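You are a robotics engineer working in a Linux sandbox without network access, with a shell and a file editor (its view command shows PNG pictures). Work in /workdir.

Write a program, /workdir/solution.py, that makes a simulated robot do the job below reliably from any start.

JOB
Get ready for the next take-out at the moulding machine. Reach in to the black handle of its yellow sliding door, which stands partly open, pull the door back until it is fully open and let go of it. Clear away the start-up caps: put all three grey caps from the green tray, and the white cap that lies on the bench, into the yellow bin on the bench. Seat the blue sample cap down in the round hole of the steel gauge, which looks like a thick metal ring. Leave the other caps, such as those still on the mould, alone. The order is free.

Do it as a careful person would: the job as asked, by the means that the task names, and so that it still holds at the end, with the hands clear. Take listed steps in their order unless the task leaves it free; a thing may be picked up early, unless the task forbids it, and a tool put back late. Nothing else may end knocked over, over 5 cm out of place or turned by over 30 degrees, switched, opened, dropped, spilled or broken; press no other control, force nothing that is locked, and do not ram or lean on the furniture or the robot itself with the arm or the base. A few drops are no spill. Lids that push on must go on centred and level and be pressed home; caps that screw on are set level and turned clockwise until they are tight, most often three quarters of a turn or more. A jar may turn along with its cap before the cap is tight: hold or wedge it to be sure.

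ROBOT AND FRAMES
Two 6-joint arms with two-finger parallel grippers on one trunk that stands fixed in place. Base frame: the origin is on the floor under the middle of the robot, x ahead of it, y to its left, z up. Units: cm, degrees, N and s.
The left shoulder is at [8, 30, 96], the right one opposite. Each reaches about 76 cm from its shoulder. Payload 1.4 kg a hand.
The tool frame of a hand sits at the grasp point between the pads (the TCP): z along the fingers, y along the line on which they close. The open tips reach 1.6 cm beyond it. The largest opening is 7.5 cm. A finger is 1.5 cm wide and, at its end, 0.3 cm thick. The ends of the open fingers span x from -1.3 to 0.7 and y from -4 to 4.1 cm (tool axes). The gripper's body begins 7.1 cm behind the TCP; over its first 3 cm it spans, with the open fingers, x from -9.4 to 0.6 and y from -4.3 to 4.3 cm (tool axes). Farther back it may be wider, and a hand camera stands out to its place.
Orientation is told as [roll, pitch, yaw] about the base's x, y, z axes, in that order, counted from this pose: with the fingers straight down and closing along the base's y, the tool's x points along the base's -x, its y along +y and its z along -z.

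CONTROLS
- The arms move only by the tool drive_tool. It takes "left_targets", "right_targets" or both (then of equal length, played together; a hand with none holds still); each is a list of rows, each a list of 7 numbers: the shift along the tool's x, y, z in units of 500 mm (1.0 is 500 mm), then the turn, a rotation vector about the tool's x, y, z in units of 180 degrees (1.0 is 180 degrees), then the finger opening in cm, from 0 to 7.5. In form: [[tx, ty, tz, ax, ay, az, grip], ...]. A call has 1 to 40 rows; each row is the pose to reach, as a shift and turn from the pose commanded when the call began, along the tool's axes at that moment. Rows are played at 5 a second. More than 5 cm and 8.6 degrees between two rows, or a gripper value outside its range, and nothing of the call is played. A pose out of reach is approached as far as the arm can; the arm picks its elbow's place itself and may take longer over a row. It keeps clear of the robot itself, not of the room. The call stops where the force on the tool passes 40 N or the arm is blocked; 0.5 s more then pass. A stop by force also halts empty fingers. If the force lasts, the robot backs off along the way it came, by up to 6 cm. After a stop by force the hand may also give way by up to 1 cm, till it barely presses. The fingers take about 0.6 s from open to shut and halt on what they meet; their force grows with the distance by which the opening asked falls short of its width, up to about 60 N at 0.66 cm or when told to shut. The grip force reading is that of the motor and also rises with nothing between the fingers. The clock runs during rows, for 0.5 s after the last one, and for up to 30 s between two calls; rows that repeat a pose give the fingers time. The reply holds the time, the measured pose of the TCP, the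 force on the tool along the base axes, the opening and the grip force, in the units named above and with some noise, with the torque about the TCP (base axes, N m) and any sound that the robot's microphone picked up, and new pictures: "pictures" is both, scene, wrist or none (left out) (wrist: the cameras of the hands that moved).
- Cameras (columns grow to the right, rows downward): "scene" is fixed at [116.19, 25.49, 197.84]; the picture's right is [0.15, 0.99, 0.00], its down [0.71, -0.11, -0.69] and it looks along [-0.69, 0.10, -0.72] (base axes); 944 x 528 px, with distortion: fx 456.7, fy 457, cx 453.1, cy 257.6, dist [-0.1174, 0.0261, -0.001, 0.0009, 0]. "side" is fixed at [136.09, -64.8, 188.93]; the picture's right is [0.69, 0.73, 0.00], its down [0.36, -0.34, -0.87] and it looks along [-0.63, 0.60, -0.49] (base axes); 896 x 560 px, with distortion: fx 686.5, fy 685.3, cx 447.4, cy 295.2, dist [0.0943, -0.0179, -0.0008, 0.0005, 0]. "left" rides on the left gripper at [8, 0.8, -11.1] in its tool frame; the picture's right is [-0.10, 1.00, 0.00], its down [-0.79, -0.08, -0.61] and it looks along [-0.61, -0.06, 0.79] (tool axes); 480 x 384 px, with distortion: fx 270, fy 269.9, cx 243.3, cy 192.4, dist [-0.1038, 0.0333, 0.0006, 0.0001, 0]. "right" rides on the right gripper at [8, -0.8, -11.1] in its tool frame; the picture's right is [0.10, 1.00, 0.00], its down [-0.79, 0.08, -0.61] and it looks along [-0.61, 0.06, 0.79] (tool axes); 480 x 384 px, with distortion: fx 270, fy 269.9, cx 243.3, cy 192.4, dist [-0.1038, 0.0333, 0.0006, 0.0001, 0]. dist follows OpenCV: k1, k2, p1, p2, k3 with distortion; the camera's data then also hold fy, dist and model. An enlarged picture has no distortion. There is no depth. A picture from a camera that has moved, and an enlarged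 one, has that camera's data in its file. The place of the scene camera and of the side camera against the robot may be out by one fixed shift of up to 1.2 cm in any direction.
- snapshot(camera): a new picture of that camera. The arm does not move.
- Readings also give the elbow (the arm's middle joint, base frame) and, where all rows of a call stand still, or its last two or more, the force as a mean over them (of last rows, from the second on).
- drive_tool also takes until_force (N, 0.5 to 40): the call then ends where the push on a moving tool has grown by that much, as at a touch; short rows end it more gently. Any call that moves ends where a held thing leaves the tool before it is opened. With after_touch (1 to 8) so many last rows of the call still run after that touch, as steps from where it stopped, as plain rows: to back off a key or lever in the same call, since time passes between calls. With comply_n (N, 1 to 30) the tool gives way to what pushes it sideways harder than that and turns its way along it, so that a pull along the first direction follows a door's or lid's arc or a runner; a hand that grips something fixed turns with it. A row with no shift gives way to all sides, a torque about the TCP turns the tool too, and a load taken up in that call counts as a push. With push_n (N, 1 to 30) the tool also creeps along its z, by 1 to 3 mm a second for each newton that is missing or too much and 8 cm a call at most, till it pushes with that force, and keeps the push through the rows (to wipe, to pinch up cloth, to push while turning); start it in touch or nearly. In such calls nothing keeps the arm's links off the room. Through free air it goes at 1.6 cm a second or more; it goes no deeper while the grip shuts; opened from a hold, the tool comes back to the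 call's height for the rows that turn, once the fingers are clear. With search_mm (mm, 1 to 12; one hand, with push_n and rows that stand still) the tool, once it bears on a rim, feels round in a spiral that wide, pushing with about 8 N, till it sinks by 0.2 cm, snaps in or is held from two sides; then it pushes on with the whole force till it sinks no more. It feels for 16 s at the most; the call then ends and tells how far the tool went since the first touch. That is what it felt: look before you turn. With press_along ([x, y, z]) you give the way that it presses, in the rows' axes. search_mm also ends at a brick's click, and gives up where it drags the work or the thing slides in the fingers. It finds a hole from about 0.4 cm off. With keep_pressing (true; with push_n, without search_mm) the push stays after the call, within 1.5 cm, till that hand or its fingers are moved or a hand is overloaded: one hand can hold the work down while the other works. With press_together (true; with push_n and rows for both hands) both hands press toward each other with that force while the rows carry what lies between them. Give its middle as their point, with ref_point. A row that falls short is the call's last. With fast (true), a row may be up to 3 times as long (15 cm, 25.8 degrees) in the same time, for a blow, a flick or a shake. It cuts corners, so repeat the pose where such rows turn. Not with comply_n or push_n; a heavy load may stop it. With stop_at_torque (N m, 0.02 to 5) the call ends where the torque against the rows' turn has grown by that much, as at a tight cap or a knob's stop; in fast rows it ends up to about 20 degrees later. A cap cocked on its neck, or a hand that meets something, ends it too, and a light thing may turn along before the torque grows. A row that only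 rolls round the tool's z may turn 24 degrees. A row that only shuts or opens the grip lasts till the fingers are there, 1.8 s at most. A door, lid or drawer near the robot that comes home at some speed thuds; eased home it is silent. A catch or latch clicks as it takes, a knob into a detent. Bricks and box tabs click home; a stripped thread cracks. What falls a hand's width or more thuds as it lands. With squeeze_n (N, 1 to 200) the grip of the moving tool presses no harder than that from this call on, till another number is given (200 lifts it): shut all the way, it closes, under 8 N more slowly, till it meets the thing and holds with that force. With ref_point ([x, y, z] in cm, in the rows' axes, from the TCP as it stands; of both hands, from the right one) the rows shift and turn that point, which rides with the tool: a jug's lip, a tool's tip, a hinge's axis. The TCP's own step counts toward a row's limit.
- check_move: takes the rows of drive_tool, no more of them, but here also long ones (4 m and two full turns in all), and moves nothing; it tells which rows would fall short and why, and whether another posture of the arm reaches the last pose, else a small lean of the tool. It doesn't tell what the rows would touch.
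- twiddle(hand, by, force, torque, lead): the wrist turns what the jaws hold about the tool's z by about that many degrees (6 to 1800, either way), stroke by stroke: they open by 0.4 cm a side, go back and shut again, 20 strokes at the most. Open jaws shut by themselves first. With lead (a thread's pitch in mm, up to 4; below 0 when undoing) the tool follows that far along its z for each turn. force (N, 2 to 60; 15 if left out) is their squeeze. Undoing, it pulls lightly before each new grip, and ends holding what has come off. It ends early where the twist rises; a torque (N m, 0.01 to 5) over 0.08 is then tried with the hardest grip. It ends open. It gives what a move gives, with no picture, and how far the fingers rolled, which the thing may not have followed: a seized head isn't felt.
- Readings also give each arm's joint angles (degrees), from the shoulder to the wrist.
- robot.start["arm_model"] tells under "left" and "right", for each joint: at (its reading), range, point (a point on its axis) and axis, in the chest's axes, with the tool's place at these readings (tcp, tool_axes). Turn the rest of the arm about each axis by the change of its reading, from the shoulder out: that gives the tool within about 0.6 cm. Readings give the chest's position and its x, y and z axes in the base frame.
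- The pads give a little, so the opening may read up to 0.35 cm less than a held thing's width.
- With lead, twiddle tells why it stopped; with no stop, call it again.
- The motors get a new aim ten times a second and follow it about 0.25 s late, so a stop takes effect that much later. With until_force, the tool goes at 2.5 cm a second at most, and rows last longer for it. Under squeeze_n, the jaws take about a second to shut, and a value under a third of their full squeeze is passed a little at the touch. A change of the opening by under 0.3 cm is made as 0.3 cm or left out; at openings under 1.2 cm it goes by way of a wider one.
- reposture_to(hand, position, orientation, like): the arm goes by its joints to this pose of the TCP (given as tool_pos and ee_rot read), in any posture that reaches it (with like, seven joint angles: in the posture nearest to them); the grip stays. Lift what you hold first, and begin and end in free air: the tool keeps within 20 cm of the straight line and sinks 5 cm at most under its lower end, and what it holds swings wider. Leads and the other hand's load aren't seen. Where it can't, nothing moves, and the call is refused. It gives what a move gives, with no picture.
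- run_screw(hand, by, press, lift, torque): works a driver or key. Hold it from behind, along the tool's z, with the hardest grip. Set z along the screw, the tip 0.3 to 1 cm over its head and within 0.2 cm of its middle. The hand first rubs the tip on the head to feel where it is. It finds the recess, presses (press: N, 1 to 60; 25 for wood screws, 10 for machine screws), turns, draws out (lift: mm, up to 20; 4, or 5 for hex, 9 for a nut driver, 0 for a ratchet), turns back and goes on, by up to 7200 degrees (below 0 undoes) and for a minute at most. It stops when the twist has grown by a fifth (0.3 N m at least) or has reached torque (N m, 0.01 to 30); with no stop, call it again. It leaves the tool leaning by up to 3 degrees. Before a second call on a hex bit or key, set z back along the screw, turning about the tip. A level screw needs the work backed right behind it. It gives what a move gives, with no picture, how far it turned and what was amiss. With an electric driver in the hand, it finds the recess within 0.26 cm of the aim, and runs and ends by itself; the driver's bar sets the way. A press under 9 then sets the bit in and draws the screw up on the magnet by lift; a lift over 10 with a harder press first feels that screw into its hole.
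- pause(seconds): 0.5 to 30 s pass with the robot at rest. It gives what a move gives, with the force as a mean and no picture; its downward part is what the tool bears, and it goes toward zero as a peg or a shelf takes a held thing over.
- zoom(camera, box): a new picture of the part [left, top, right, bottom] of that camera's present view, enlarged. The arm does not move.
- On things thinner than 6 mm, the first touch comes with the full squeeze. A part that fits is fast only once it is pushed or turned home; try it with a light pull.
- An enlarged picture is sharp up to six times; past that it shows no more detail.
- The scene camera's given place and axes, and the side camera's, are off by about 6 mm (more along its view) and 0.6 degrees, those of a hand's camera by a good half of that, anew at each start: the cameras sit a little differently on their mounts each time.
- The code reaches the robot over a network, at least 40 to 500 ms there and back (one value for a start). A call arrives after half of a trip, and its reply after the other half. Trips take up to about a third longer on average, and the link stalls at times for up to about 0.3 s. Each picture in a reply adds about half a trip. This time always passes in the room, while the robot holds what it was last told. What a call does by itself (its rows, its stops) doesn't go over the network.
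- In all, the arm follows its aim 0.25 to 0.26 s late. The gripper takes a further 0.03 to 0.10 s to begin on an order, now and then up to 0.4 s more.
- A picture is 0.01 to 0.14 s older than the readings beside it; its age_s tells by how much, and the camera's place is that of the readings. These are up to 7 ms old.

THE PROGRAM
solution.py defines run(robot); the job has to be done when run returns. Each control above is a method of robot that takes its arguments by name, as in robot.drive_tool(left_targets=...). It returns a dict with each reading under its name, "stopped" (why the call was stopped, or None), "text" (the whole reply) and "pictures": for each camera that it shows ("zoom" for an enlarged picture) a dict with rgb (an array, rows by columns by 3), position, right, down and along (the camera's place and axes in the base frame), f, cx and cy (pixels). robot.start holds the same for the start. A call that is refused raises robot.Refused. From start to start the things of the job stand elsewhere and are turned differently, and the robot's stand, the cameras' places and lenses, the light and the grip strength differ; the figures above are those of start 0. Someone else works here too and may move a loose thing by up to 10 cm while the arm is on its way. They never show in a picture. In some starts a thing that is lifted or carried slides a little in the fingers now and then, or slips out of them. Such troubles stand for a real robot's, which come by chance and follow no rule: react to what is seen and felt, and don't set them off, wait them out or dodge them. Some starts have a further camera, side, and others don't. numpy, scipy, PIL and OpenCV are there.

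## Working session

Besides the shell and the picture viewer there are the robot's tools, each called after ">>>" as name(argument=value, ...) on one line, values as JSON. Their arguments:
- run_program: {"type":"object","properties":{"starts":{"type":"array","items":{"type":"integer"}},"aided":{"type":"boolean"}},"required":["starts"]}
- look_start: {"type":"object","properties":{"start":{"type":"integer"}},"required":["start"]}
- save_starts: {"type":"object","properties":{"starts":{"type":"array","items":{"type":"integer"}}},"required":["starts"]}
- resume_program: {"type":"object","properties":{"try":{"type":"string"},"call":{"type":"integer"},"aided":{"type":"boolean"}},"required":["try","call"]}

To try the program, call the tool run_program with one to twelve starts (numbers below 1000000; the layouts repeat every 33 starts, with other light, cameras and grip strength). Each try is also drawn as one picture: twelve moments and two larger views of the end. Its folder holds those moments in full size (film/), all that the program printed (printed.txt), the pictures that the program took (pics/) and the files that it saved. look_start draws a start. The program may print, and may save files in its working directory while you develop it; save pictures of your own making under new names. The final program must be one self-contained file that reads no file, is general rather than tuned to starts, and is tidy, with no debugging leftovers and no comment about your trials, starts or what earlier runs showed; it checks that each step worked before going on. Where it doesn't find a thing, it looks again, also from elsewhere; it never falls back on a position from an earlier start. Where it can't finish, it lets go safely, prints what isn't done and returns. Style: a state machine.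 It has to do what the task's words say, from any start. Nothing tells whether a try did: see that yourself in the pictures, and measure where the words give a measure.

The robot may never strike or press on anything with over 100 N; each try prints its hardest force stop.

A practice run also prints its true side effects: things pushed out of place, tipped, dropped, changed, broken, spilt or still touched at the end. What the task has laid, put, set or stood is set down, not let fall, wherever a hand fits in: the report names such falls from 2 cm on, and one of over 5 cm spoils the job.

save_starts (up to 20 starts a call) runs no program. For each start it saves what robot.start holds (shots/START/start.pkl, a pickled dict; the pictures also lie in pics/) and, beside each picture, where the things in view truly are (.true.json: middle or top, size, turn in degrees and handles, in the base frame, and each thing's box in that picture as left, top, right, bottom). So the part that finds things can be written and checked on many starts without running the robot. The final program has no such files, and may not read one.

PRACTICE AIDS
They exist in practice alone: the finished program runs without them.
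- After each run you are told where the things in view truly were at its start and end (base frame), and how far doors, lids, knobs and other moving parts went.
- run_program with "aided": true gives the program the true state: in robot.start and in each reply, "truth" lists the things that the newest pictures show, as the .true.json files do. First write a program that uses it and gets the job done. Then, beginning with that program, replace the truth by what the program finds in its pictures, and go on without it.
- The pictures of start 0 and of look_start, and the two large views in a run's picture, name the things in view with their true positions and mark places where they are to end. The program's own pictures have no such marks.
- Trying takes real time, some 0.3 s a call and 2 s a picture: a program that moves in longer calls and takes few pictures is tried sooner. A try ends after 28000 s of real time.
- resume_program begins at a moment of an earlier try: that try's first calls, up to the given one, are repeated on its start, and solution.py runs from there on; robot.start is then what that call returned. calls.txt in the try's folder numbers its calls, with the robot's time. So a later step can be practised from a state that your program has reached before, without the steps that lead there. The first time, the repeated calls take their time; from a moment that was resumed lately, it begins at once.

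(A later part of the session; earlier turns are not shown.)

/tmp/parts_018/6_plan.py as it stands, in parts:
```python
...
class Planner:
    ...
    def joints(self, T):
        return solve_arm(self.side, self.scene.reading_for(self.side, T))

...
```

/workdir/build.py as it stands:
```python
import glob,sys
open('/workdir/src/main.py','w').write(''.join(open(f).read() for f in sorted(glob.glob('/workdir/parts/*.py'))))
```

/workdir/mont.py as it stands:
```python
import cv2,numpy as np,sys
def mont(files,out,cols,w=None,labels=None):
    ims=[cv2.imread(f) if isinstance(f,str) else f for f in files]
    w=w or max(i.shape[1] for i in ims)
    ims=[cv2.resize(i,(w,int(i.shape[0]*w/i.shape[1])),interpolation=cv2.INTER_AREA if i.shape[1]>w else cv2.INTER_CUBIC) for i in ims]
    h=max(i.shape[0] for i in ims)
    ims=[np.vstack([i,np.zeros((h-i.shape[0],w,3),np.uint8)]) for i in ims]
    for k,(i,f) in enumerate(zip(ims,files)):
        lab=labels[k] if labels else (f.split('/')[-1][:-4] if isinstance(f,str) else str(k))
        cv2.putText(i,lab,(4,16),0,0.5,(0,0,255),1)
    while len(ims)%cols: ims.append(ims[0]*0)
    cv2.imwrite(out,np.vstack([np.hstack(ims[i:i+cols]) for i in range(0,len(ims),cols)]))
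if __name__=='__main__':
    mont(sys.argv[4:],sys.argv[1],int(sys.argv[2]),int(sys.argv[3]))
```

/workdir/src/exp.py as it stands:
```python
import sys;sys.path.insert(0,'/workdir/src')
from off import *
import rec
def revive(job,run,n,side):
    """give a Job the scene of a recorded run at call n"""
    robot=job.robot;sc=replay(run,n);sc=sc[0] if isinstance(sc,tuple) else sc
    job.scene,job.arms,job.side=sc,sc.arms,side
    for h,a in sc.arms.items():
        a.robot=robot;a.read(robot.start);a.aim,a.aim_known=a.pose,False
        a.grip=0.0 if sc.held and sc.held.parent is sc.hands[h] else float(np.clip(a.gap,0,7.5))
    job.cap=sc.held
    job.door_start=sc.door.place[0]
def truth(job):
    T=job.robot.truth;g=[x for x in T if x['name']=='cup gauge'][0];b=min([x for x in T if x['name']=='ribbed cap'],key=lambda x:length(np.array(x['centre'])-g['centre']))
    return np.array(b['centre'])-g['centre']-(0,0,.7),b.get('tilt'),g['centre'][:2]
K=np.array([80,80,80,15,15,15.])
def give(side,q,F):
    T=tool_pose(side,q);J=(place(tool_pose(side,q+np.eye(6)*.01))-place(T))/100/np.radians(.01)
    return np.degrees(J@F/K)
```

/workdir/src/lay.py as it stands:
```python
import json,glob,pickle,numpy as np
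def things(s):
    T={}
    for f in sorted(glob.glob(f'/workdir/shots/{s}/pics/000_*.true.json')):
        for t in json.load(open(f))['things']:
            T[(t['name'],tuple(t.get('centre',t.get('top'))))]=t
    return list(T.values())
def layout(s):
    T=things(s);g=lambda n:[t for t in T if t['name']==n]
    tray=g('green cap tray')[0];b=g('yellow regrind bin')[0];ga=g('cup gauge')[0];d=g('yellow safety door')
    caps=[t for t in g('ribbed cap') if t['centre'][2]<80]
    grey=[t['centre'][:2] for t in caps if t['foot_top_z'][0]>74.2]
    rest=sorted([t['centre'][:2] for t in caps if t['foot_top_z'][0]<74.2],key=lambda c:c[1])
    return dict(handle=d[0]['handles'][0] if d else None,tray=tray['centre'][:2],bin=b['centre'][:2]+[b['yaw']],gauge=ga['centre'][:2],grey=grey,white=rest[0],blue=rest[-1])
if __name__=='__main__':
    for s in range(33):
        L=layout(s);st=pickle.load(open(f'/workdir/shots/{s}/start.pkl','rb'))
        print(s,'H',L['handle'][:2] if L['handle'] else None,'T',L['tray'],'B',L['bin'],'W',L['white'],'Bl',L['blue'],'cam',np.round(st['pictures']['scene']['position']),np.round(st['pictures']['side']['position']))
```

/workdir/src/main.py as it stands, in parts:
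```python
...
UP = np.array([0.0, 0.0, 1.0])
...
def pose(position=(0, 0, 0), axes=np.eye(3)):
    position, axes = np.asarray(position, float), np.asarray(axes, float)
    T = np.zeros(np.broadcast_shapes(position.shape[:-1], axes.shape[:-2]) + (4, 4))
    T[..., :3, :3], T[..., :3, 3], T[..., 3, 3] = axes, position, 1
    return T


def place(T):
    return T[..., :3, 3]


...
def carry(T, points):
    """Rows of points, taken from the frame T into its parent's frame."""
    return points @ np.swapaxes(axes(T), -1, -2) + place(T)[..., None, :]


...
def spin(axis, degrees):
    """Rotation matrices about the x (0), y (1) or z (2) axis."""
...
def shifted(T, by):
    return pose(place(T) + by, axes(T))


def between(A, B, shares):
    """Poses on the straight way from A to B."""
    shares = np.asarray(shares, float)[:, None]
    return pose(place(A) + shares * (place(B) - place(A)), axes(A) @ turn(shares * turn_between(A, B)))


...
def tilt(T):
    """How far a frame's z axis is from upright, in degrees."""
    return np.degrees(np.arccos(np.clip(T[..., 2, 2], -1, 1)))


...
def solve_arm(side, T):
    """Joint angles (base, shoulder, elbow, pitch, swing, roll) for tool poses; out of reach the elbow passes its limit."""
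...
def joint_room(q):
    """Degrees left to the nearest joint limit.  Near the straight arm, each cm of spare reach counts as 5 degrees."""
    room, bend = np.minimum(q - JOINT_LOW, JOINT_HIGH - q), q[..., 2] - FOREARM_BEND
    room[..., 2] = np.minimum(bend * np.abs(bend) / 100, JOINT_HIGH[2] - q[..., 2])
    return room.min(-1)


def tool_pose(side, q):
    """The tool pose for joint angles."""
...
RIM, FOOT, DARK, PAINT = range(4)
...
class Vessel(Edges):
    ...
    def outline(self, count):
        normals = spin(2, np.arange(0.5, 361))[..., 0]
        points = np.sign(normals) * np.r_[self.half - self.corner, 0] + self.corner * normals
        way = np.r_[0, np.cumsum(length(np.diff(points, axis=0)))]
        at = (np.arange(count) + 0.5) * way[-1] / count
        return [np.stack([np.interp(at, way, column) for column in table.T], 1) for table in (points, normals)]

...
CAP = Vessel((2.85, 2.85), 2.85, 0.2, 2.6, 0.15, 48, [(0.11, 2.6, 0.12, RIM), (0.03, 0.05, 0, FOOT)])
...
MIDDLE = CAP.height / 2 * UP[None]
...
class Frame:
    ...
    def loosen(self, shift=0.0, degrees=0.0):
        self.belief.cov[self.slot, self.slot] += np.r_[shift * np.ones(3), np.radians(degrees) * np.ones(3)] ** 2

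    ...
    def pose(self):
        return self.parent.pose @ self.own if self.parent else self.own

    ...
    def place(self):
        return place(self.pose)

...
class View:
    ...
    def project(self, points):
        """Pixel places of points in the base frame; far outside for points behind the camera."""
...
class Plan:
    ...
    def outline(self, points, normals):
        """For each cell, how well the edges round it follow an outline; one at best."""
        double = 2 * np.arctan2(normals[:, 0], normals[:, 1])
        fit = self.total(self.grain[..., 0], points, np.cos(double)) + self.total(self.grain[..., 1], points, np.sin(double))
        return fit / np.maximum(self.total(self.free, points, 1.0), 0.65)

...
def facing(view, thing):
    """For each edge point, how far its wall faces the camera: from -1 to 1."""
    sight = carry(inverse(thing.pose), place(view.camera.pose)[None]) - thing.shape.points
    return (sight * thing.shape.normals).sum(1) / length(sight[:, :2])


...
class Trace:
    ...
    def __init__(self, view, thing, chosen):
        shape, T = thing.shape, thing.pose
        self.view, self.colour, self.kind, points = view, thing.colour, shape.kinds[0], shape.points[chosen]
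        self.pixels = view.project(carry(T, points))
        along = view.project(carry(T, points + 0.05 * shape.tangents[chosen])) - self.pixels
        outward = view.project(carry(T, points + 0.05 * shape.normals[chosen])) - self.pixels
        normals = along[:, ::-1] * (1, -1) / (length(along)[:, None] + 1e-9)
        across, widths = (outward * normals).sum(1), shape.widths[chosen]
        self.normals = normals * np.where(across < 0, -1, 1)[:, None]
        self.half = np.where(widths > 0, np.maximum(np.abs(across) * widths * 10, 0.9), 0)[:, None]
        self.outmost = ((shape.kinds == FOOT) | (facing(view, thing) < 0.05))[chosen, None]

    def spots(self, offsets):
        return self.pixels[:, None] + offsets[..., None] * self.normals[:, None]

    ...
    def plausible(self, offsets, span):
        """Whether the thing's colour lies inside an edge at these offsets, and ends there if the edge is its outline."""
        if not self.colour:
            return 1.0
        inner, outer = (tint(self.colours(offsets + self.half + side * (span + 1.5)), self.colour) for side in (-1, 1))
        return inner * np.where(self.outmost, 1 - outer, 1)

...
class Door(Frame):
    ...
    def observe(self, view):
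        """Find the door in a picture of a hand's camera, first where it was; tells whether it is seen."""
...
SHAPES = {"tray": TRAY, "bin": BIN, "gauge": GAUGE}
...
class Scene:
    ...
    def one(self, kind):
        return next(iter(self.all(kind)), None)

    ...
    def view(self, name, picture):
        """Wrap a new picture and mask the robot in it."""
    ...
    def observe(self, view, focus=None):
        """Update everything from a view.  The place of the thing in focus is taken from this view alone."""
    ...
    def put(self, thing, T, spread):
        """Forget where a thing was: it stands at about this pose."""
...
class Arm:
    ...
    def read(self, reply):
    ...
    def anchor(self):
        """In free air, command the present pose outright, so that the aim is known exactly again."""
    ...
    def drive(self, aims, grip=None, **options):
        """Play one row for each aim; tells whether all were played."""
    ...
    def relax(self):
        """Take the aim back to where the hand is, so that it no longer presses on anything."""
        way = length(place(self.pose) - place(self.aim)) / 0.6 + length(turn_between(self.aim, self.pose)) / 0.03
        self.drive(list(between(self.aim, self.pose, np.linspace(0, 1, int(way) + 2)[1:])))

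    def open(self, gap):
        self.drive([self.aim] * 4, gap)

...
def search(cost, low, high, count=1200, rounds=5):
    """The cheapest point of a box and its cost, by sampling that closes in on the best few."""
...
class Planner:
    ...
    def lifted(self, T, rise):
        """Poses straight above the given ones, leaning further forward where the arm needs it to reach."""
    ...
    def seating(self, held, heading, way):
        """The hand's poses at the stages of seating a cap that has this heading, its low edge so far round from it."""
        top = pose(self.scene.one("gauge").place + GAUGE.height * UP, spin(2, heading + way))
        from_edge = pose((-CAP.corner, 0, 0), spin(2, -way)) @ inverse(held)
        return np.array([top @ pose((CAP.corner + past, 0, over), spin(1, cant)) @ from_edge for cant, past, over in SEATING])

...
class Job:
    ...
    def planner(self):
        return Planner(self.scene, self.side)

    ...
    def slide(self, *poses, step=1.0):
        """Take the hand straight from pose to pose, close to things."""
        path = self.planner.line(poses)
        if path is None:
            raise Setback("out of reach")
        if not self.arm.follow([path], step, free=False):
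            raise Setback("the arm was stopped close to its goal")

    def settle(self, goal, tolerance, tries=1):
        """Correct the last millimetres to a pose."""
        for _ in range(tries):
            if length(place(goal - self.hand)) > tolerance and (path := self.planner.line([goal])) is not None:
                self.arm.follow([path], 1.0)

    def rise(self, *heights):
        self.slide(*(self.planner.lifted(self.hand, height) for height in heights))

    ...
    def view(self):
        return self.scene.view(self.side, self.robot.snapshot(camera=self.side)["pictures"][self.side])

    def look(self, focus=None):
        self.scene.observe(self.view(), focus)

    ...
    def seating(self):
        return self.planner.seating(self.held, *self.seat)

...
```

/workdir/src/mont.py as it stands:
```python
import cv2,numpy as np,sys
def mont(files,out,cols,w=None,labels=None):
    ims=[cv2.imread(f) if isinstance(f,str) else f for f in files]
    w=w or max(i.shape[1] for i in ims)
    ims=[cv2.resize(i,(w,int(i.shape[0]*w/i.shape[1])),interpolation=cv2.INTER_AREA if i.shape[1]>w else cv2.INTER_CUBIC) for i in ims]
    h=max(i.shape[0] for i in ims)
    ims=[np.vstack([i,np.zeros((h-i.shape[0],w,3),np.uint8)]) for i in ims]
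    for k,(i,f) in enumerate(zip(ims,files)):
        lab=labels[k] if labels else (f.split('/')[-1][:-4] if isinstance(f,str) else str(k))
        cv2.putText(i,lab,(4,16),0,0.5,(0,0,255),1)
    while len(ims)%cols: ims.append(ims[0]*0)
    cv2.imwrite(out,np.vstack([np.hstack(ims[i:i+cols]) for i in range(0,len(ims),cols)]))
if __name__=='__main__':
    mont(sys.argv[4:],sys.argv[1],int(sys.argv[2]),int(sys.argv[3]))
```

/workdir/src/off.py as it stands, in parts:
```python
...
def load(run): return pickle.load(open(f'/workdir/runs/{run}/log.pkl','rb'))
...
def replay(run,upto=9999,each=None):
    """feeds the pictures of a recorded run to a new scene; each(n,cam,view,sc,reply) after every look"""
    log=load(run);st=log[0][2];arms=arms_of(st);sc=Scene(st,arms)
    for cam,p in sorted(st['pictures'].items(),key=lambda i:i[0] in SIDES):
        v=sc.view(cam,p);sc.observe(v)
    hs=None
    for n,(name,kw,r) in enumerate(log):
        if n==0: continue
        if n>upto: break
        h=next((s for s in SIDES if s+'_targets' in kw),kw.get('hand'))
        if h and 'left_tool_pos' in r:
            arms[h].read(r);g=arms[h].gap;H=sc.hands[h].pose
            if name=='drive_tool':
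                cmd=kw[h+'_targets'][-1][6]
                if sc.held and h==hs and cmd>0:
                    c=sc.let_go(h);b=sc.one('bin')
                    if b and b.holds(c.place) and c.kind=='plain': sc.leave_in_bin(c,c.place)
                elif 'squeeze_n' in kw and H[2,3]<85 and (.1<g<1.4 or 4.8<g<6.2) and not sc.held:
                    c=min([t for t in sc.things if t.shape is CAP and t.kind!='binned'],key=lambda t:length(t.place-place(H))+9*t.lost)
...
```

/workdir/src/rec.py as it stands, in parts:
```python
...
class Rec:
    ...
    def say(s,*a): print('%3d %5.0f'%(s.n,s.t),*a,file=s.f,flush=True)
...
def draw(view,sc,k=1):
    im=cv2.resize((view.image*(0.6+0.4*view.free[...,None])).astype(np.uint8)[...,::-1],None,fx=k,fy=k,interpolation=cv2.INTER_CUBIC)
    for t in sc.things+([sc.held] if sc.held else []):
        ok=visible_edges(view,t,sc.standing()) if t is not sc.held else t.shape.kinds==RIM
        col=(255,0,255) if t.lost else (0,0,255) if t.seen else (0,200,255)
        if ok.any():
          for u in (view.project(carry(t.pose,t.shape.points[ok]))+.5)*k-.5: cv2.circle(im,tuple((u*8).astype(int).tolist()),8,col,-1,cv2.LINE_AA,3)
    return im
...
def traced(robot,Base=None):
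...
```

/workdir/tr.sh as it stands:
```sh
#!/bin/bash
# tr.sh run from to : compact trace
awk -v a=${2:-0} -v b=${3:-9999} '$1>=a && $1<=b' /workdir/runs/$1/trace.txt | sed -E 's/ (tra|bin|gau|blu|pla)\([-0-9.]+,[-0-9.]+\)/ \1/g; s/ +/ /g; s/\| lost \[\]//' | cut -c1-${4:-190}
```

>>> resume_program(try="018_start29", call=139, aided=true)

```text
start 29: the program ran to its end; ended at 551 s after 52 calls; force stops 0; side effects: sample cap is still touched; ribbed cap was let fall 2 cm into its place; picture: runs/020_start29/film.png
truly, at the start (base frame, cm): yellow safety door middle [21.4, 60.6, 151.0], slid to 50.0 (shut 0.0, open 82.0); ribbed cap middle [62.0, 20.4, 75.7], turned 0.0 degrees; yellow regrind bin middle [73.6, -7.1, 79.0], turned -4.0 degrees; ribbed cap middle [68.5, 20.7, 75.7], turned 40.0 degrees; ribbed cap middle [62.2, 13.9, 75.7], turned 80.0 degrees; ribbed cap middle [61.5, 47.4, 75.3], turned -45.0 degrees; bore of the cup gauge top [74.0, 33.9, 74.4], turned 0.0 degrees; ribbed cap middle [50.0, -13.9, 75.3], turned 0.0 degrees; cup gauge middle [74.0, 33.9, 75.0], turned 0.0 degrees; green cap tray middle [72.0, 14.9, 75.7], turned 0.0 degrees
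truly, at the end (base frame, cm): yellow safety door middle [21.4, 60.6, 151.0], slid to 50.0 (shut 0.0, open 82.0); ribbed cap middle [75.1, -10.9, 75.7], turned 10.0 degrees; yellow regrind bin middle [73.6, -7.1, 79.0], turned -4.0 degrees; ribbed cap middle [71.4, -10.0, 78.3], turned 33.0 degrees; ribbed cap middle [71.5, -5.3, 75.7], turned 21.0 degrees; ribbed cap middle [74.1, 33.5, 81.4], turned -51.0 degrees; bore of the cup gauge top [73.5, 33.8, 74.4], turned 0.0 degrees; ribbed cap middle [68.3, -11.1, 75.7], turned -32.0 degrees; cup gauge middle [73.5, 33.8, 75.0], turned 0.0 degrees; green cap tray middle [72.0, 14.9, 75.7], turned 0.0 degrees; left bench drawer middle [80.0, -1.7, 61.6], slid to 0.0 (shut 0.0, open 36.0); mould cleaner spray can middle [114.5, 50.0, 82.9], turned -95.0 degrees; mould cleaner spray button middle [114.5, 50.0, 92.9], slid to -0.0 (shut 0.0, open 0.3)
truly, parts that move: yellow safety door slides from 0 (shut) to 820 (open) mm: 500 at the start, 500 to 500 on the way, 500 at the end; left bench drawer slides from 0 (shut) to 360 (open) mm: 0 at the start, 0 to 0 on the way, 0 at the end; mould cleaner spray button slides from 0 (shut) to 3 (open) mm: -0 at the start, -0 to -0 on the way, -0 at the end
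```

```bash
cd /workdir; ./tr.sh 020_start29 0 147 200
```

```text
 2 452 look tra gau  inbin 1 held True [ 1.23 0.05 1.31] tilt 18
 2 452 blue-gauge [ 0.06 -0.32 5.89] tilt 17.6 true [ 0.1 -0.4 5.9] 18 gauge [74.0, 33.9, 75.0] F [ 4.7 0.6 0.2]
 2 452 seat [ 11.09 100.76]
 2 452 back -179.84638777210023
 2 452 near12 way -179.84638777210023 dx 0 room [ 21. 21. 29. 20. 9. 5.] [ 2.7 1.2 1.2 2.2 2.7 2. ] [[11, 61, 0], [11, 49, 0]]
 5 457 look tra gau*(74.0,33.8)err(0.05,-0.06)  inbin 1 held True [ 1.23 0.05 1.32] tilt 11
 5 457 blue-gauge [ 0.16 0.37 2.85] tilt 11.0 true [ 0.3 0.4 2.9] 12 gauge [74.0, 33.9, 75.0] F [-3.3 0.5 0.7]
 8 465 look tra gau*(74.0,33.9)err(0.05,0.03)  inbin 1 held True [ 1.29 0.03 1.21] tilt 2
 8 465 blue-gauge [ 0.66 -0.42 1.69] tilt 2.2 true [ 0.9 -0.4 1.6] 3 gauge [73.9, 33.9, 75.0] F [-12.1 -0.8 2.1]
 8 465 RESULT [ 0.9 -0.4 1.6] 3 [73.9, 33.9]
 10 470 near12 way -179.84638777210023 dx 0.4 room [ 21. 21. 29. 20. 9. 5.] [ 2.5 1.1 1. 2. 2.7 2. ] [[11, 61, 0], [11, 49, 0]]
 13 473 look tra gau*(73.9,34.0)err(0.03,0.07)  inbin 1 held True [ 1.26 0.03 1.28] tilt 11
 13 473 blue-gauge [ 0.41 0.26 2.85] tilt 10.9 true [ 0.6 0.3 2.9] 12 gauge [73.9, 33.9, 75.0] F [-2.8 -0.3 1.8]
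 16 480 look tra gau*(74.0,33.9)err(0.07,0.04)  inbin 1 held True [ 1.3 0.04 1.21] tilt 3
 16 480 blue-gauge [ 0.93 -0.1 1.67] tilt 2.5 true [ 1.2 -0.1 1.6] 3 gauge [73.9, 33.9, 75.0] F [-8.2 -0.5 3.6]
 16 480 RESULT [ 1.2 -0.1 1.6] 3 [73.9, 33.9]
 18 485 near12 way -179.84638777210023 dx -0.4 room [ 21. 21. 29. 20. 9. 6.] [ 2.5 1. 1. 2. 2.7 2. ] [[11, 61, 0], [11, 49, 0]]
 21 488 look tra gau*(73.9,33.9)err(0.03,-0.03)  inbin 1 held True [ 1.28 0.03 1.25] tilt 11
 21 488 blue-gauge [ 0.46 0.45 3. ] tilt 10.9 true [ 0.7 0.5 3. ] 12 gauge [73.9, 33.9, 75.0] F [-1.9 -0.2 2.3]
 25 497 look tra gau*(73.7,33.9)err(0.06,0.12)  inbin 1 held True [ 1.28 0.04 1.19] tilt 3
 25 497 blue-gauge [ 0.56 -0.32 1.71] tilt 2.6 true [ 0.8 -0.3 1.6] 2 gauge [73.6, 33.8, 75.0] F [-8.2 -0.6 2.1]
 25 497 RESULT [ 0.8 -0.3 1.6] 2 [73.6, 33.8]
 27 501 near16 way -179.84638777210023 dx 0 room [ 29. 29. 37. 25. 11. 7.] [ 1.6 0.2 0.1 1.5 2.7 2. ] [[11, 66, 0], [11, 50, 0]]
 30 505 look tra gau*(73.5,33.8)err(-0.08,0.01)  inbin 1 held True [ 1.26 0.05 1.29] tilt 16
 30 505 blue-gauge [ 0.72 0.42 3.52] tilt 15.9 true [ 0.8 0.5 3.6] 16 gauge [73.6, 33.8, 75.0] F [-2.9 0.2 1.9]
 34 514 look tra gau*(73.6,33.9)err(0.06,0.08)  inbin 1 held True [ 1.29 0.06 1.23] tilt 2
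 34 514 blue-gauge [ 0.71 -0.29 1.68] tilt 2.0 true [ 1. -0.3 1.7] 2 gauge [73.5, 33.8, 75.0] F [-9.4 -1.3 3. ]
 34 514 RESULT [ 1. -0.3 1.7] 2 [73.5, 33.8]
 36 519 near16 way -179.84638777210023 dx 0.4 room [ 32. 31. 40. 28. 14. 10.] [ 1.4 -0.1 -0.1 1.3 2.5 1.8] [[11, 67, 0], [11, 51, 0]]
 39 522 look tra gau*(73.6,33.7)err(0.08,-0.11)  inbin 1 held True [ 1.29 0.07 1.23] tilt 16
 39 522 blue-gauge [ 0.46 0.42 3.25] tilt 15.6 true [ 0.7 0.4 3.3] 16 gauge [73.5, 33.8, 75.0] F [-5.7 0.4 1.8]
 42 530 look tra gau*(73.6,33.9)err(0.05,0.11)  inbin 1 held True [ 1.33 0.06 1.17] tilt 2
 42 530 blue-gauge [ 1.14 -0.42 1.7 ] tilt 2.4 true [ 1.5 -0.4 1.7] 3 gauge [73.5, 33.8, 75.0] F [-8.8 -0.1 2.7]
 42 530 RESULT [ 1.5 -0.4 1.7] 3 [73.5, 33.8]
 44 535 near16 way -179.84638777210023 dx -0.4 room [ 32. 32. 40. 28. 14. 11.] [ 1.3 -0.2 -0.2 1.2 2.4 1.7] [[11, 67, 0], [11, 51, 0]]
 47 538 look gau*(73.5,33.9)err(-0.00,0.08)  inbin 1 held True [ 1.28 0.06 1.23] tilt 15
 47 538 blue-gauge [ 0.47 0.24 3.14] tilt 15.3 true [ 0.7 0.3 3.2] 16 gauge [73.5, 33.8, 75.0] F [-3.1 0.8 0.4]
 50 546 look tra gau*(73.5,33.9)err(-0.04,0.12)  inbin 1 held True [ 1.27 0.07 1.23] tilt 1
 50 546 blue-gauge [ 0.35 -0.26 1.61] tilt 1.2 true [ 0.5 -0.3 1.6] 2 gauge [73.5, 33.8, 75.0] F [-9.2 -1.1 3. ]
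 50 546 RESULT [ 0.5 -0.3 1.6] 2 [73.5, 33.8]
 52 551 end, real 213 s cpu 45
```

```bash
cd /workdir; python3 - <<'E'
s=open('src/exp.py').read()
s=s.replace("robot=job.robot;sc=replay(run,n);sc=sc[0] if isinstance(sc,tuple) else sc","""robot=job.robot;f=f'/tmp/scene_{run}_{n}.pkl';import os
    if not os.path.exists(f):
        sc=replay(run,n);sc=sc[0] if isinstance(sc,tuple) else sc;pickle.dump(sc,open(f,'wb'))
    sc=pickle.load(open(f,'rb'))
    for t in sc.things+[sc.held]:
        if t: t.shape=SHAPES.get(t.kind,CAP)""")
open('src/exp.py','w').write(s)
E
cat > solution.py <<'E'
import sys; sys.path.insert(0,'/workdir/src')
from exp import *
class X(Job):
    def __init__(s,robot):
        super().__init__(robot);revive(s,'018_start29',139,'left');s.grip=HIGH_CLASP;s.task='sample'
    def tell(s,name):
        s.robot.snapshot(camera='left');s.robot.say('   ',name,*truth(s),'read',place(s.arm.pose),'aim-read',place(s.arm.aim-s.arm.pose),'dq',(solve_arm('left',s.arm.aim)-s.arm.joints).round(1),'F',s.arm.force)
    def push(s,T,F,n=6):
        q=s.planner.joints(T);aim=tool_pose('left',q+s.arm.bias+give('left',q,np.array(F)))
        s.arm.drive(list(between(s.arm.aim,aim,np.linspace(0,1,n+1)[1:]))+[aim])
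    def trial(s,name,way,dx,lat,down):
        main.SEATING=((18,-.8,.9),(18,-.8,-.55),(18,.2,-.6),(9,.3,-.6),(0,.3,-.7),(0,.2,-1.45))
        g=s.scene.one('gauge');s.seat=(s.heading,way);st=s.seating()
        s.robot.say(name,'way',way,'dx',dx,lat,down,'room',joint_room(s.planner.joints(st)).round(0))
        u=spin(2,s.heading+way)[:,0]
        try:
            s.arm.anchor();s.slide(s.planner.lifted(st[0],2.5));s.slide(st[0],step=.5);s.look(g)
            st=shifted(s.seating(),(dx,0,0))
            s.slide(st[0],st[1],step=.3);s.settle(st[1],.15);s.tell('in')
            s.push(st[2],u*lat/2-down*UP);s.tell('half')
            s.push(st[2],u*lat-down*UP);s.tell('wall')
            s.push(st[3],u*lat-down*UP);s.tell('9')
            s.push(st[4],u*lat-down*UP);s.tell('0')
            s.push(st[5],-(down+1)*UP);s.tell('RESULT')
        except Setback as e: s.robot.say('SETBACK',e)
        s.arm.relax();s.rise(2.0,5.0);g.loosen((1,1,0))
    def run(s):
        s.arm.anchor();s.look();s.heading=-4.5
        s.trial('a',-90,0,3,1);s.trial('b',-90,0,5,2);s.trial('c',-90,-.4,5,2);s.trial('d',-70,0,5,2)
def run(robot): rec.traced(robot,X)
E
```

```text
(no output)
```

>>> resume_program(try="018_start29", call=139, aided=true)

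```text
start 29: the program ran to its end; ended at 531 s after 59 calls; force stops 0; side effects: sample cap is still touched; ribbed cap was let fall 2 cm into its place; picture: runs/021_start29/film.png
truly, at the start (base frame, cm): yellow safety door middle [21.4, 60.6, 151.0], slid to 50.0 (shut 0.0, open 82.0); ribbed cap middle [62.0, 20.4, 75.7], turned 0.0 degrees; yellow regrind bin middle [73.6, -7.1, 79.0], turned -4.0 degrees; ribbed cap middle [68.5, 20.7, 75.7], turned 40.0 degrees; ribbed cap middle [62.2, 13.9, 75.7], turned 80.0 degrees; ribbed cap middle [61.5, 47.4, 75.3], turned -45.0 degrees; bore of the cup gauge top [74.0, 33.9, 74.4], turned 0.0 degrees; ribbed cap middle [50.0, -13.9, 75.3], turned 0.0 degrees; cup gauge middle [74.0, 33.9, 75.0], turned 0.0 degrees; green cap tray middle [72.0, 14.9, 75.7], turned 0.0 degrees
truly, at the end (base frame, cm): yellow safety door middle [21.4, 60.6, 151.0], slid to 50.0 (shut 0.0, open 82.0); ribbed cap middle [75.1, -10.9, 75.7], turned 10.0 degrees; yellow regrind bin middle [73.6, -7.1, 79.0], turned -4.0 degrees; ribbed cap middle [71.4, -10.0, 78.3], turned 33.0 degrees; ribbed cap middle [71.5, -5.3, 75.7], turned 21.0 degrees; ribbed cap middle [74.3, 31.8, 85.1], turned -64.0 degrees; bore of the cup gauge top [73.8, 29.7, 74.4], turned -2.0 degrees; ribbed cap middle [68.3, -11.1, 75.7], turned -32.0 degrees; cup gauge middle [73.8, 29.7, 75.0], turned -2.0 degrees; green cap tray middle [72.0, 14.6, 75.7], turned 0.0 degrees; left bench drawer middle [80.0, -1.7, 61.6], slid to 0.0 (shut 0.0, open 36.0); mould cleaner spray can middle [114.5, 50.0, 82.9], turned -95.0 degrees; mould cleaner spray button middle [114.5, 50.0, 92.9], slid to -0.0 (shut 0.0, open 0.3)
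truly, parts that move: yellow safety door slides from 0 (shut) to 820 (open) mm: 500 at the start, 500 to 500 on the way, 500 at the end; left bench drawer slides from 0 (shut) to 360 (open) mm: 0 at the start, 0 to 0 on the way, 0 at the end; mould cleaner spray button slides from 0 (shut) to 3 (open) mm: -0 at the start, -0 to -0 on the way, -0 at the end
```

```bash
cd /workdir; ./tr.sh $(ls runs | tail -1) 0 147 200 | grep -v " look"
```

```text
 2 452 blue-gauge [ 0.06 -0.32 5.89] tilt 17.6 true [ 0.1 -0.4 5.9] 18 gauge [74.0, 33.9, 75.0] F [ 4.7 0.6 0.2]
 2 452 a way -90 dx 0 3 1 room [ 7. 8. 8. 6. 4. 4.]
 5 458 blue-gauge [-0.46 0.47 2.8 ] tilt 18.4 true [-0.3 0.5 2.8] 18 gauge [74.0, 33.9, 75.0] F [-5.8 0.7 0.5]
 8 462 in [ 0.3 0.3 2. ] 18 [74.0, 33.9] read [ 74.21 33.61 79.64] aim-read [-0. -0.09 -0.53] dq [-0.2 0.9 -0.8 0.2 0.3 0.1] F [-17.1 0.4 1.9]
 10 464 half [ 0.1 -0.2 1.8] 19 [74.0, 33.9] read [ 74.15 32.9 79.45] aim-read [-0.35 -1.48 -0.94] dq [-0.9 0.4 0.4 0.5 -1.4 -0.6] F [-7.3 2. 2. ]
 12 467 wall [ 0. -0.4 1.8] 19 [74.0, 33.9] read [ 74.03 32.6 79.48] aim-read [-0.23 -2.32 -1.05] dq [-1.3 0.4 0.7 -0.2 -2.7 -0.8] F [-10.6 3.1 2.4]
 14 469 9 [ 0. -0.2 1.5] 10 [74.0, 33.6] read [ 74.06 32.79 79.21] aim-read [-0.31 -2.09 -1.09] dq [-1. 0.6 0.5 -0. -2.8 -1.1] F [-10.6 2.5 1.9]
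 16 471 0 [ 0. 0. 0.9] 1 [74.0, 33.5] read [ 74.09 33.2 78.66] aim-read [-0.38 -2.01 -1.02] dq [-0.9 0.8 0.2 0.2 -2.8 -1. ] F [-11. 0. 3.1]
 18 473 RESULT [ 0. 0. 0.2] 0 [74.0, 33.5] read [ 74.09 33.76 77.98] aim-read [-0.74 -0.17 -1.83] dq [-0.1 1.5 -0.3 1.1 0.1 -0.2] F [ 9.4 0.2 2.5]
 20 477 b way -90 dx 0 5 2 room [ 6. 7. 7. 5. 3. 3.]
 23 481 blue-gauge [-0.1 0.73 3.02] tilt 18.0 true [ 0.2 0.7 3. ] 18 gauge [74.0, 33.5, 75.0] F [-1.5 0.7 1.6]
 26 485 in [ 0.1 0.2 1.5] 18 [74.0, 33.5] read [ 74.15 33.19 79.2 ] aim-read [ 0.31 -0.07 0.01] dq [ 0. 0.1 0.3 -1.5 -0.4 -0.1] F [ 4.6 -0.3 1.1]
 28 488 half [ 0. -0.3 1.3] 18 [74.0, 33.5] read [ 74.04 32.38 78.99] aim-read [-0.63 -2.17 -1.37] dq [-1.3 0.9 -0.4 1.9 -1.9 -0.8] F [-7.8 2.9 1.2]
 30 490 wall [ 0. -0.2 1.4] 18 [74.0, 32.0] read [ 74.07 30.86 79.11] aim-read [-0.69 -2.55 -1.61] dq [-1.4 0.6 0.9 0.5 -2.8 -1.1] F [10.9 2.7 -0.5]
 32 492 9 [ 0. -0.2 1.3] 10 [74.0, 31.4] read [ 74.06 30.66 78.99] aim-read [-0.79 -1.93 -1.79] dq [-0.8 1.3 0. 1.1 -3.2 -1.5] F [-10.2 1.2 2.4]
 34 494 0 [ 0. 0. 0.9] 2 [74.0, 31.3] read [ 74.07 31.04 78.65] aim-read [-0.89 -1.82 -1.91] dq [-0.8 2.2 -1.6 2.3 -2.8 -1.1] F [-11.1 1.7 2.7]
 36 496 RESULT [ 0. 0. 0.6] 2 [74.0, 31.3] read [ 74.14 31.83 78.29] aim-read [-1.19 1.31 -2.95] dq [ 0.9 1.5 1.8 -0.2 1.3 -0.2] F [ 1.6 -1.2 4.6]
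 38 501 c way -90 dx -0.4 5 2 room [ 6. 6. 7. 5. 3. 3.]
 41 505 blue-gauge [-0.17 2.42 3.25] tilt 17.8 true [ 0.1 2.5 3.2] 18 gauge [74.0, 31.3, 75.0] F [-7.6 0.6 1.7]
 44 510 in [-0.1 0.4 1.8] 18 [74.0, 31.3] read [ 73.83 31.1 79.53] aim-read [ 0.04 -0.2 -0.41] dq [-0.1 0.9 -1. 0.5 -0.4 0.3] F [-10.4 0.3 1.1]
 46 512 half [-0.1 -0.4 1.8] 19 [74.0, 31.3] read [ 73.84 30. 79.44] aim-read [-0.89 -1.88 -1.82] dq [-1.2 1. 0.3 1.6 -1.6 -0.9] F [-5.4 3.4 1.7]
 48 514 wall [ 0. -0.3 1.7] 18 [73.9, 29.8] read [ 73.8 28.55 79.34] aim-read [-0.9 -2.32 -1.8 ] dq [-1.3 0.9 0.5 1.3 -2.8 -0.8] F [-3.2 3.2 1.1]
 50 517 9 [ 0. -0.2 1.3] 10 [73.9, 29.8] read [ 73.83 28.95 79.04] aim-read [-1.05 -2.3 -1.81] dq [-1. 0.8 0.7 1.4 -3.6 -1.5] F [-2.5 2.6 0.9]
 52 519 0 [ 0. 0. 0.9] 1 [73.8, 29.7] read [ 73.8 29.3 78.63] aim-read [-1.12 -2.15 -1.87] dq [-0.9 1. 0.8 1. -3.5 -1.2] F [-7.3 2.3 1.4]
 54 521 RESULT [ 0. 0. 0.2] 0 [73.8, 29.7] read [ 73.79 30.09 77.89] aim-read [-1.31 0.95 -2.59] dq [ 0.7 1.6 0.4 1.7 0.6 -0.1] F [-5.2 -1.9 3. ]
 56 526 d way -70 dx 0 5 2 room [-4. -3. -5. 1. 5. 5.]
 57 527 SETBACK out of reach
 59 530 end, real 202 s cpu 49
```

```bash
cd /workdir; cat /tmp/ed.py; cat /tmp/r5.py; for s in 1 2 4 9 12 19 22 25 28; do echo "== $s"; grep -A30 check_sample runs/018_start$s/trace.txt | grep "blue-gauge" | head -5 | cut -c1-110; done
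```

```text
import re
def sub(f,a,b,n=1):
    s=open(f).read();assert s.count(a)>=1,(f,a);assert n==0 or s.count(a)==n,(f,a,s.count(a));open(f,'w').write(s.replace(a,b))
def cut(f,a,b,new):
    s=open(f).read();i=s.index(a);j=s.index(b,i) if b else len(s);open(f,'w').write(s[:i]+new+s[j:])
G,V,D,S,A,P,J=['/workdir/parts/'+n for n in '1_geometry.py 2_vision.py 3_door.py 4_scene.py 5_arm.py 6_plan.py 7_job.py'.split()]
# odd lines of replays
import sys,re,numpy as np
for run in sys.argv[1:]:
    L=open('/tmp/ov/%s.txt'%run).read().splitlines();E=[np.array([[float(a),float(b)] for a,b in re.findall(r'[a-z]{3}\(([-\d.]+),([-\d.]+)\)',l)]).reshape(-1,2) for l in L]
    m=np.median(np.vstack(E),0);print(run,'median',m,len(L));last=''
    for l,e in zip(L,E):
        h=re.search(r'HELD (\w+) \[(.*?)\] t(\d+)/(\d+)',l);lost=l[l.index('lost'):]
        bad=len(e) and np.abs(e-m).max()>.45 or h and (h[1]!='y' or np.abs(np.array(h[2].split(),float)-(*m,0)).max()>.45 or abs(int(h[3])-int(h[4]))>3) or lost[:-2]!=last and last
        last=lost[:-2]
        if bad: print('  ',l[:160])
== 1
 96   307       blue-gauge [-0.03  0.06  0.14] tilt 1.1 true [0.  0.  0.1] 0 gauge [59.0, 39.1, 75.0] F [-1.5 
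 98   310       blue-gauge [-0.08 -0.01  0.15] tilt 0.8 true [0.  0.  0.1] 0 gauge [59.0, 39.1, 75.0] F [7.6 1
== 2
 94   297       blue-gauge [-0.12 -0.03  0.25] tilt 0.4 true [0.  0.  0.1] 0 gauge [59.0, 31.2, 75.0] F [-0.2 
 96   300       blue-gauge [0.05 0.02 0.07] tilt 0.4 true [0.  0.  0.1] 0 gauge [59.0, 31.2, 75.0] F [11.1  0.
152   386       blue-gauge [-0.    0.02  0.11] tilt 0.4 true None 0 gauge None F [3.3 0.7 3.8]
153   386       blue-gauge [-0.03  0.01  0.12] tilt 0.8 true None 0 gauge None F [3.3 0.7 3.8]
== 4
 91   269       blue-gauge [-0.62 -0.09  0.32] tilt 11.8 true [0.  0.  0.1] 0 gauge [57.8, 51.0, 75.0] F [ 2.8
 93   271       blue-gauge [-0.65 -0.19  0.54] tilt 5.7 true [0.  0.  0.1] 0 gauge [57.8, 51.0, 75.0] F [ 3.8 
 95   274       blue-gauge [-0.32 -0.29  0.26] tilt 6.7 true [0.  0.  0.1] 0 gauge [57.8, 51.0, 75.0] F [ 8.3 
154   350       blue-gauge [-0.08 -0.02 -0.03] tilt 8.6 true None 0 gauge None F [1.6 1.  3.3]
155   350       blue-gauge [-0.08 -0.02 -0.04] tilt 8.4 true None 0 gauge None F [1.6 1.  3.3]
== 9
181   474       blue-gauge [-0.03  0.02  0.1 ] tilt 0.2 true [0.1 0.  0.1] 0 gauge [72.2, 26.0, 75.0] F [ 8.8 
183   476       blue-gauge [ 0.08 -0.03  0.07] tilt 1.6 true [0.1 0.  0.1] 0 gauge [72.2, 26.0, 75.0] F [ 8.1 
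== 12
 86   259       blue-gauge [-0.96 -0.16  0.5 ] tilt 9.5 true [0.  0.  0.1] 0 gauge [63.8, 51.0, 75.0] F [-0.5 
 88   262       blue-gauge [-0.96 -0.27  0.62] tilt 10.9 true [0.  0.  0.1] 0 gauge [63.8, 51.0, 75.0] F [-0.3
 90   264       blue-gauge [-0.92 -0.74  0.61] tilt 10.6 true [0.  0.  0.1] 0 gauge [63.8, 51.0, 75.0] F [-9.3
 92   268       blue-gauge [-1.07 -0.01  0.63] tilt 10.5 true [0.  0.  0.1] 0 gauge [63.8, 51.0, 75.0] F [8.3 
 96   275       blue-gauge [-0.65 -0.28  0.6 ] tilt 10.7 true [0.  0.  0.1] 0 gauge [63.8, 51.0, 75.0] F [-4.2
== 19
 87   260       blue-gauge [-0.5  -0.18  0.47] tilt 11.0 true [0.  0.  0.1] 0 gauge [48.7, 51.0, 75.0] F [ 0. 
 89   262       blue-gauge [-0.07  0.03  0.11] tilt 2.0 true [0.  0.  0.1] 0 gauge [48.7, 51.0, 75.0] F [-7.6 
149   344       blue-gauge [-0.07  0.04  0.1 ] tilt 2.1 true None 0 gauge None F [ 0.4 -0.9  1.5]
150   344       blue-gauge [-0.07  0.03  0.11] tilt 1.8 true None 0 gauge None F [ 0.4 -0.9  1.5]
== 22
105   312       blue-gauge [-0.85 -0.12  0.45] tilt 10.3 true [0.  0.  0.1] 0 gauge [59.4, 51.0, 75.0] F [ 0.5
107   315       blue-gauge [-0.75 -0.21  0.55] tilt 9.7 true [0.  0.  0.1] 0 gauge [59.4, 51.0, 75.0] F [-7.3 
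109   318       blue-gauge [-0.46 -0.45  0.43] tilt 6.6 true [0.  0.  0.1] 0 gauge [59.4, 51.0, 75.0] F [-6.3 
111   323       blue-gauge [-0.87  0.09  0.52] tilt 10.1 true [0.  0.  0.1] 0 gauge [59.4, 51.0, 75.0] F [2.9 
115   330       blue-gauge [-0.5  -0.18  0.49] tilt 10.1 true [0.  0.  0.1] 0 gauge [59.4, 51.0, 75.0] F [ 3. 
== 25
157   397       blue-gauge [-0.56 -0.02  0.3 ] tilt 10.5 true [0.  0.  0.1] 0 gauge [68.7, 26.1, 75.0] F [-9. 
159   399       blue-gauge [ 0.46 -0.03 -0.42] tilt 2.3 true [0.  0.  0.1] 0 gauge [68.7, 26.1, 75.0] F [ 9.9 
221   480       blue-gauge [ 0.01  0.02 -0.02] tilt 1.6 true None 0 gauge None F [2.3 0.7 3.6]
222   480       blue-gauge [ 0.02  0.03 -0.02] tilt 1.3 true None 0 gauge None F [2.3 0.7 3.6]
== 28
102   319       blue-gauge [-0.01 -0.02  0.11] tilt 0.9 true [0.  0.  0.1] 0 gauge [63.5, 41.0, 75.0] F [ 0.4 
104   321       blue-gauge [-0.04 -0.02  0.12] tilt 1.2 true [0.  0.  0.1] 0 gauge [63.5, 41.0, 75.0] F [-4.7 
157   393       blue-gauge [-0.01 -0.01  0.08] tilt 1.3 true None 0 gauge None F [2.8 1.4 3.1]
158   393       blue-gauge [-0.03 -0.01  0.1 ] tilt 1.0 true None 0 gauge None F [2.8 1.4 3.1]
160   409       blue-gauge [-0.03 -0.01  0.1 ] tilt 1.0 true None 0 gauge None F [2.3 1.  1.7]
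```

```bash
cd /workdir; export OMP_NUM_THREADS=1 OPENBLAS_NUM_THREADS=1; cat > /tmp/s1.py <<'E'
# seated-cap estimates on recorded pictures
import sys,os,re;sys.path.insert(0,'/workdir/src')
from off import *
def cached(run,n):
    f=f'/tmp/scene_{run}_{n}.pkl'
    if not os.path.exists(f):
        sc=replay(run,n);pickle.dump(sc[0] if isinstance(sc,tuple) else sc,open(f,'wb'))
    sc=pickle.load(open(f,'rb'))
    for t in sc.things+[sc.held]:
        if t: t.shape=SHAPES.get(t.kind,CAP)
    return sc
if __name__=='__main__':
  F=[]
  for run in sys.argv[1:]:
    T=open(f'runs/{run}/trace.txt').read();n=int(re.search(r'(\d+) +\d+ check_sample',T)[1])
    log=load(run);sc=cached(run,n);out=[]
    for m in range(n+1,min(n+11,len(log))):
        name,kw,r=log[m]
        if 'left_tool_pos' in r and name!='snapshot': sc.arms['left'].read(r)
        if name=='snapshot' and sc.arms['left'].pose[2,3]<105:
            b=next(t for t in sc.things if t.kind=='blue');g=sc.one('gauge');sc.put(b,b.pose,1.0)
            v=sc.view('left',r['pictures']['left']);sc.observe(v,g)
            out.append('%d %s %s t%.0f'%(m,'y' if b.seen else 'N',carry(b.pose,MIDDLE)[0]-g.place-(0,0,1.7),tilt(b.pose)))
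            im=draw(v,sc,3);u=(v.project(g.place[None])[0]*3).astype(int);im=np.pad(im,((250,250),(250,250),(0,0)))[u[1]:u[1]+440,u[0]:u[0]+500];cv2.imwrite(f'/tmp/s_{run[9:]}_{m}.png',im)
    print(run,' | '.join(out),flush=True)
E
(python3 /tmp/s1.py 018_start{1,2,4,9,12} > /tmp/o1 2>&1 &  python3 /tmp/s1.py 018_start{19,22,25,28} > /tmp/o2 2>&1; wait); cat /tmp/o1 /tmp/o2
```

```text
018_start1 96 y [-0.61 -0.09  0.32] t7 | 98 y [-0.07 -0.    0.14] t1
018_start2 94 y [-0.11 -0.03  0.23] t0 | 96 y [ 0.02  0.02  0.09] t0
018_start4 91 y [-0.61 -0.09  0.32] t12 | 93 y [-0.62 -0.16  0.5 ] t6 | 95 y [-0.24 -0.2   0.16] t8
018_start9 181 y [-0.03  0.02  0.1 ] t0 | 183 y [ 0.12 -0.04  0.09] t2
018_start12 86 y [-0.94 -0.15  0.49] t10 | 88 y [-0.93 -0.25  0.58] t11 | 90 y [-0.88 -0.7   0.58] t11 | 92 y [-1.09 -0.01  0.65] t10
018_start19 87 y [-0.47 -0.16  0.46] t10 | 89 y [-0.07  0.03  0.11] t2
018_start22 105 y [-0.67 -0.1   0.34] t10 | 107 y [-0.68 -0.19  0.53] t7 | 109 y [-0.47 -0.46  0.45] t6 | 111 y [-0.82  0.08  0.48] t10
018_start25 157 y [-0.61 -0.03  0.31] t11 | 159 y [ 0.48 -0.07 -0.5 ] t2
018_start28 102 y [-0.01 -0.02  0.11] t1 | 104 y [-0.19 -0.03  0.23] t0
```

```bash
cd /workdir; export OMP_NUM_THREADS=1 OPENBLAS_NUM_THREADS=1; python3 - <<'E'
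import sys;sys.path.insert(0,'/tmp');from ed import *
sub(V,"""        self.outmost = ((shape.kinds == FOOT) | (facing(view, thing) < 0.05))[chosen, None]
""","""        self.outmost = ((shape.kinds == FOOT) | (facing(view, thing) < 0.05))[chosen, None]
        wall = ((view.project(carry(T, points - UP)) - self.pixels) * self.normals).sum(1)
        self.over_wall = ~self.outmost & (wall[:, None] > 4.5)
""")
sub(V,'''        """Whether the thing's colour lies inside an edge at these offsets, and ends there if the edge is its outline."""''',
'''        """Whether the thing's colour lies inside an edge at these offsets, and ends or goes on outside as it should."""''')
sub(V,"inner * np.where(self.outmost, 1 - outer, 1)","inner * np.where(self.outmost, 1 - outer, np.where(self.over_wall, outer, 1))")
E
python3 build.py; (python3 /tmp/s1.py 018_start{1,2,4,9,12} > /tmp/o1 2>&1 &  python3 /tmp/s1.py 018_start{19,22,25,28} > /tmp/o2 2>&1; wait); cat /tmp/o1 /tmp/o2
```

```text
018_start1 96 y [-0.06  0.05  0.09] t2 | 98 y [-0.05 -0.    0.11] t1
018_start2 94 y [-0.1  -0.03  0.22] t0 | 96 y [ 0.04  0.02  0.08] t0
018_start4 91 y [-0.42 -0.04  0.22] t8 | 93 y [ 0.02  0.1   0.04] t3 | 95 y [-0.2  -0.15  0.11] t9
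018_start9 181 y [-0.04  0.02  0.1 ] t0 | 183 y [ 0.06 -0.02  0.07] t2
018_start12 86 y [-0.74 -0.13  0.41] t7 | 88 y [-0.54 -0.11  0.38] t7 | 90 y [-0.54 -0.41  0.37] t7 | 92 y [-0.46 -0.05  0.35] t6
018_start19 87 y [-0.38 -0.17  0.44] t5 | 89 y [-0.1   0.    0.18] t1
018_start22 105 y [-0.65 -0.1   0.39] t7 | 107 y [-0.49 -0.11  0.38] t6 | 109 y [-0.43 -0.42  0.4 ] t6 | 111 y [-0.58  0.05  0.38] t6
018_start25 157 y [-0.37  0.01  0.2 ] t8 | 159 y [ 0.28 -0.09 -0.33] t1
018_start28 102 y [-0.01 -0.02  0.11] t1 | 104 y [-0.   -0.01  0.1 ] t2
```

```bash
cd /workdir; python3 mont.py /tmp/a.png 3 500 /tmp/s_12_86.png /tmp/s_12_88.png /tmp/s_4_95.png /tmp/s_22_107.png /tmp/s_25_157.png /tmp/s_25_159.png
```

```text
(no output)
```

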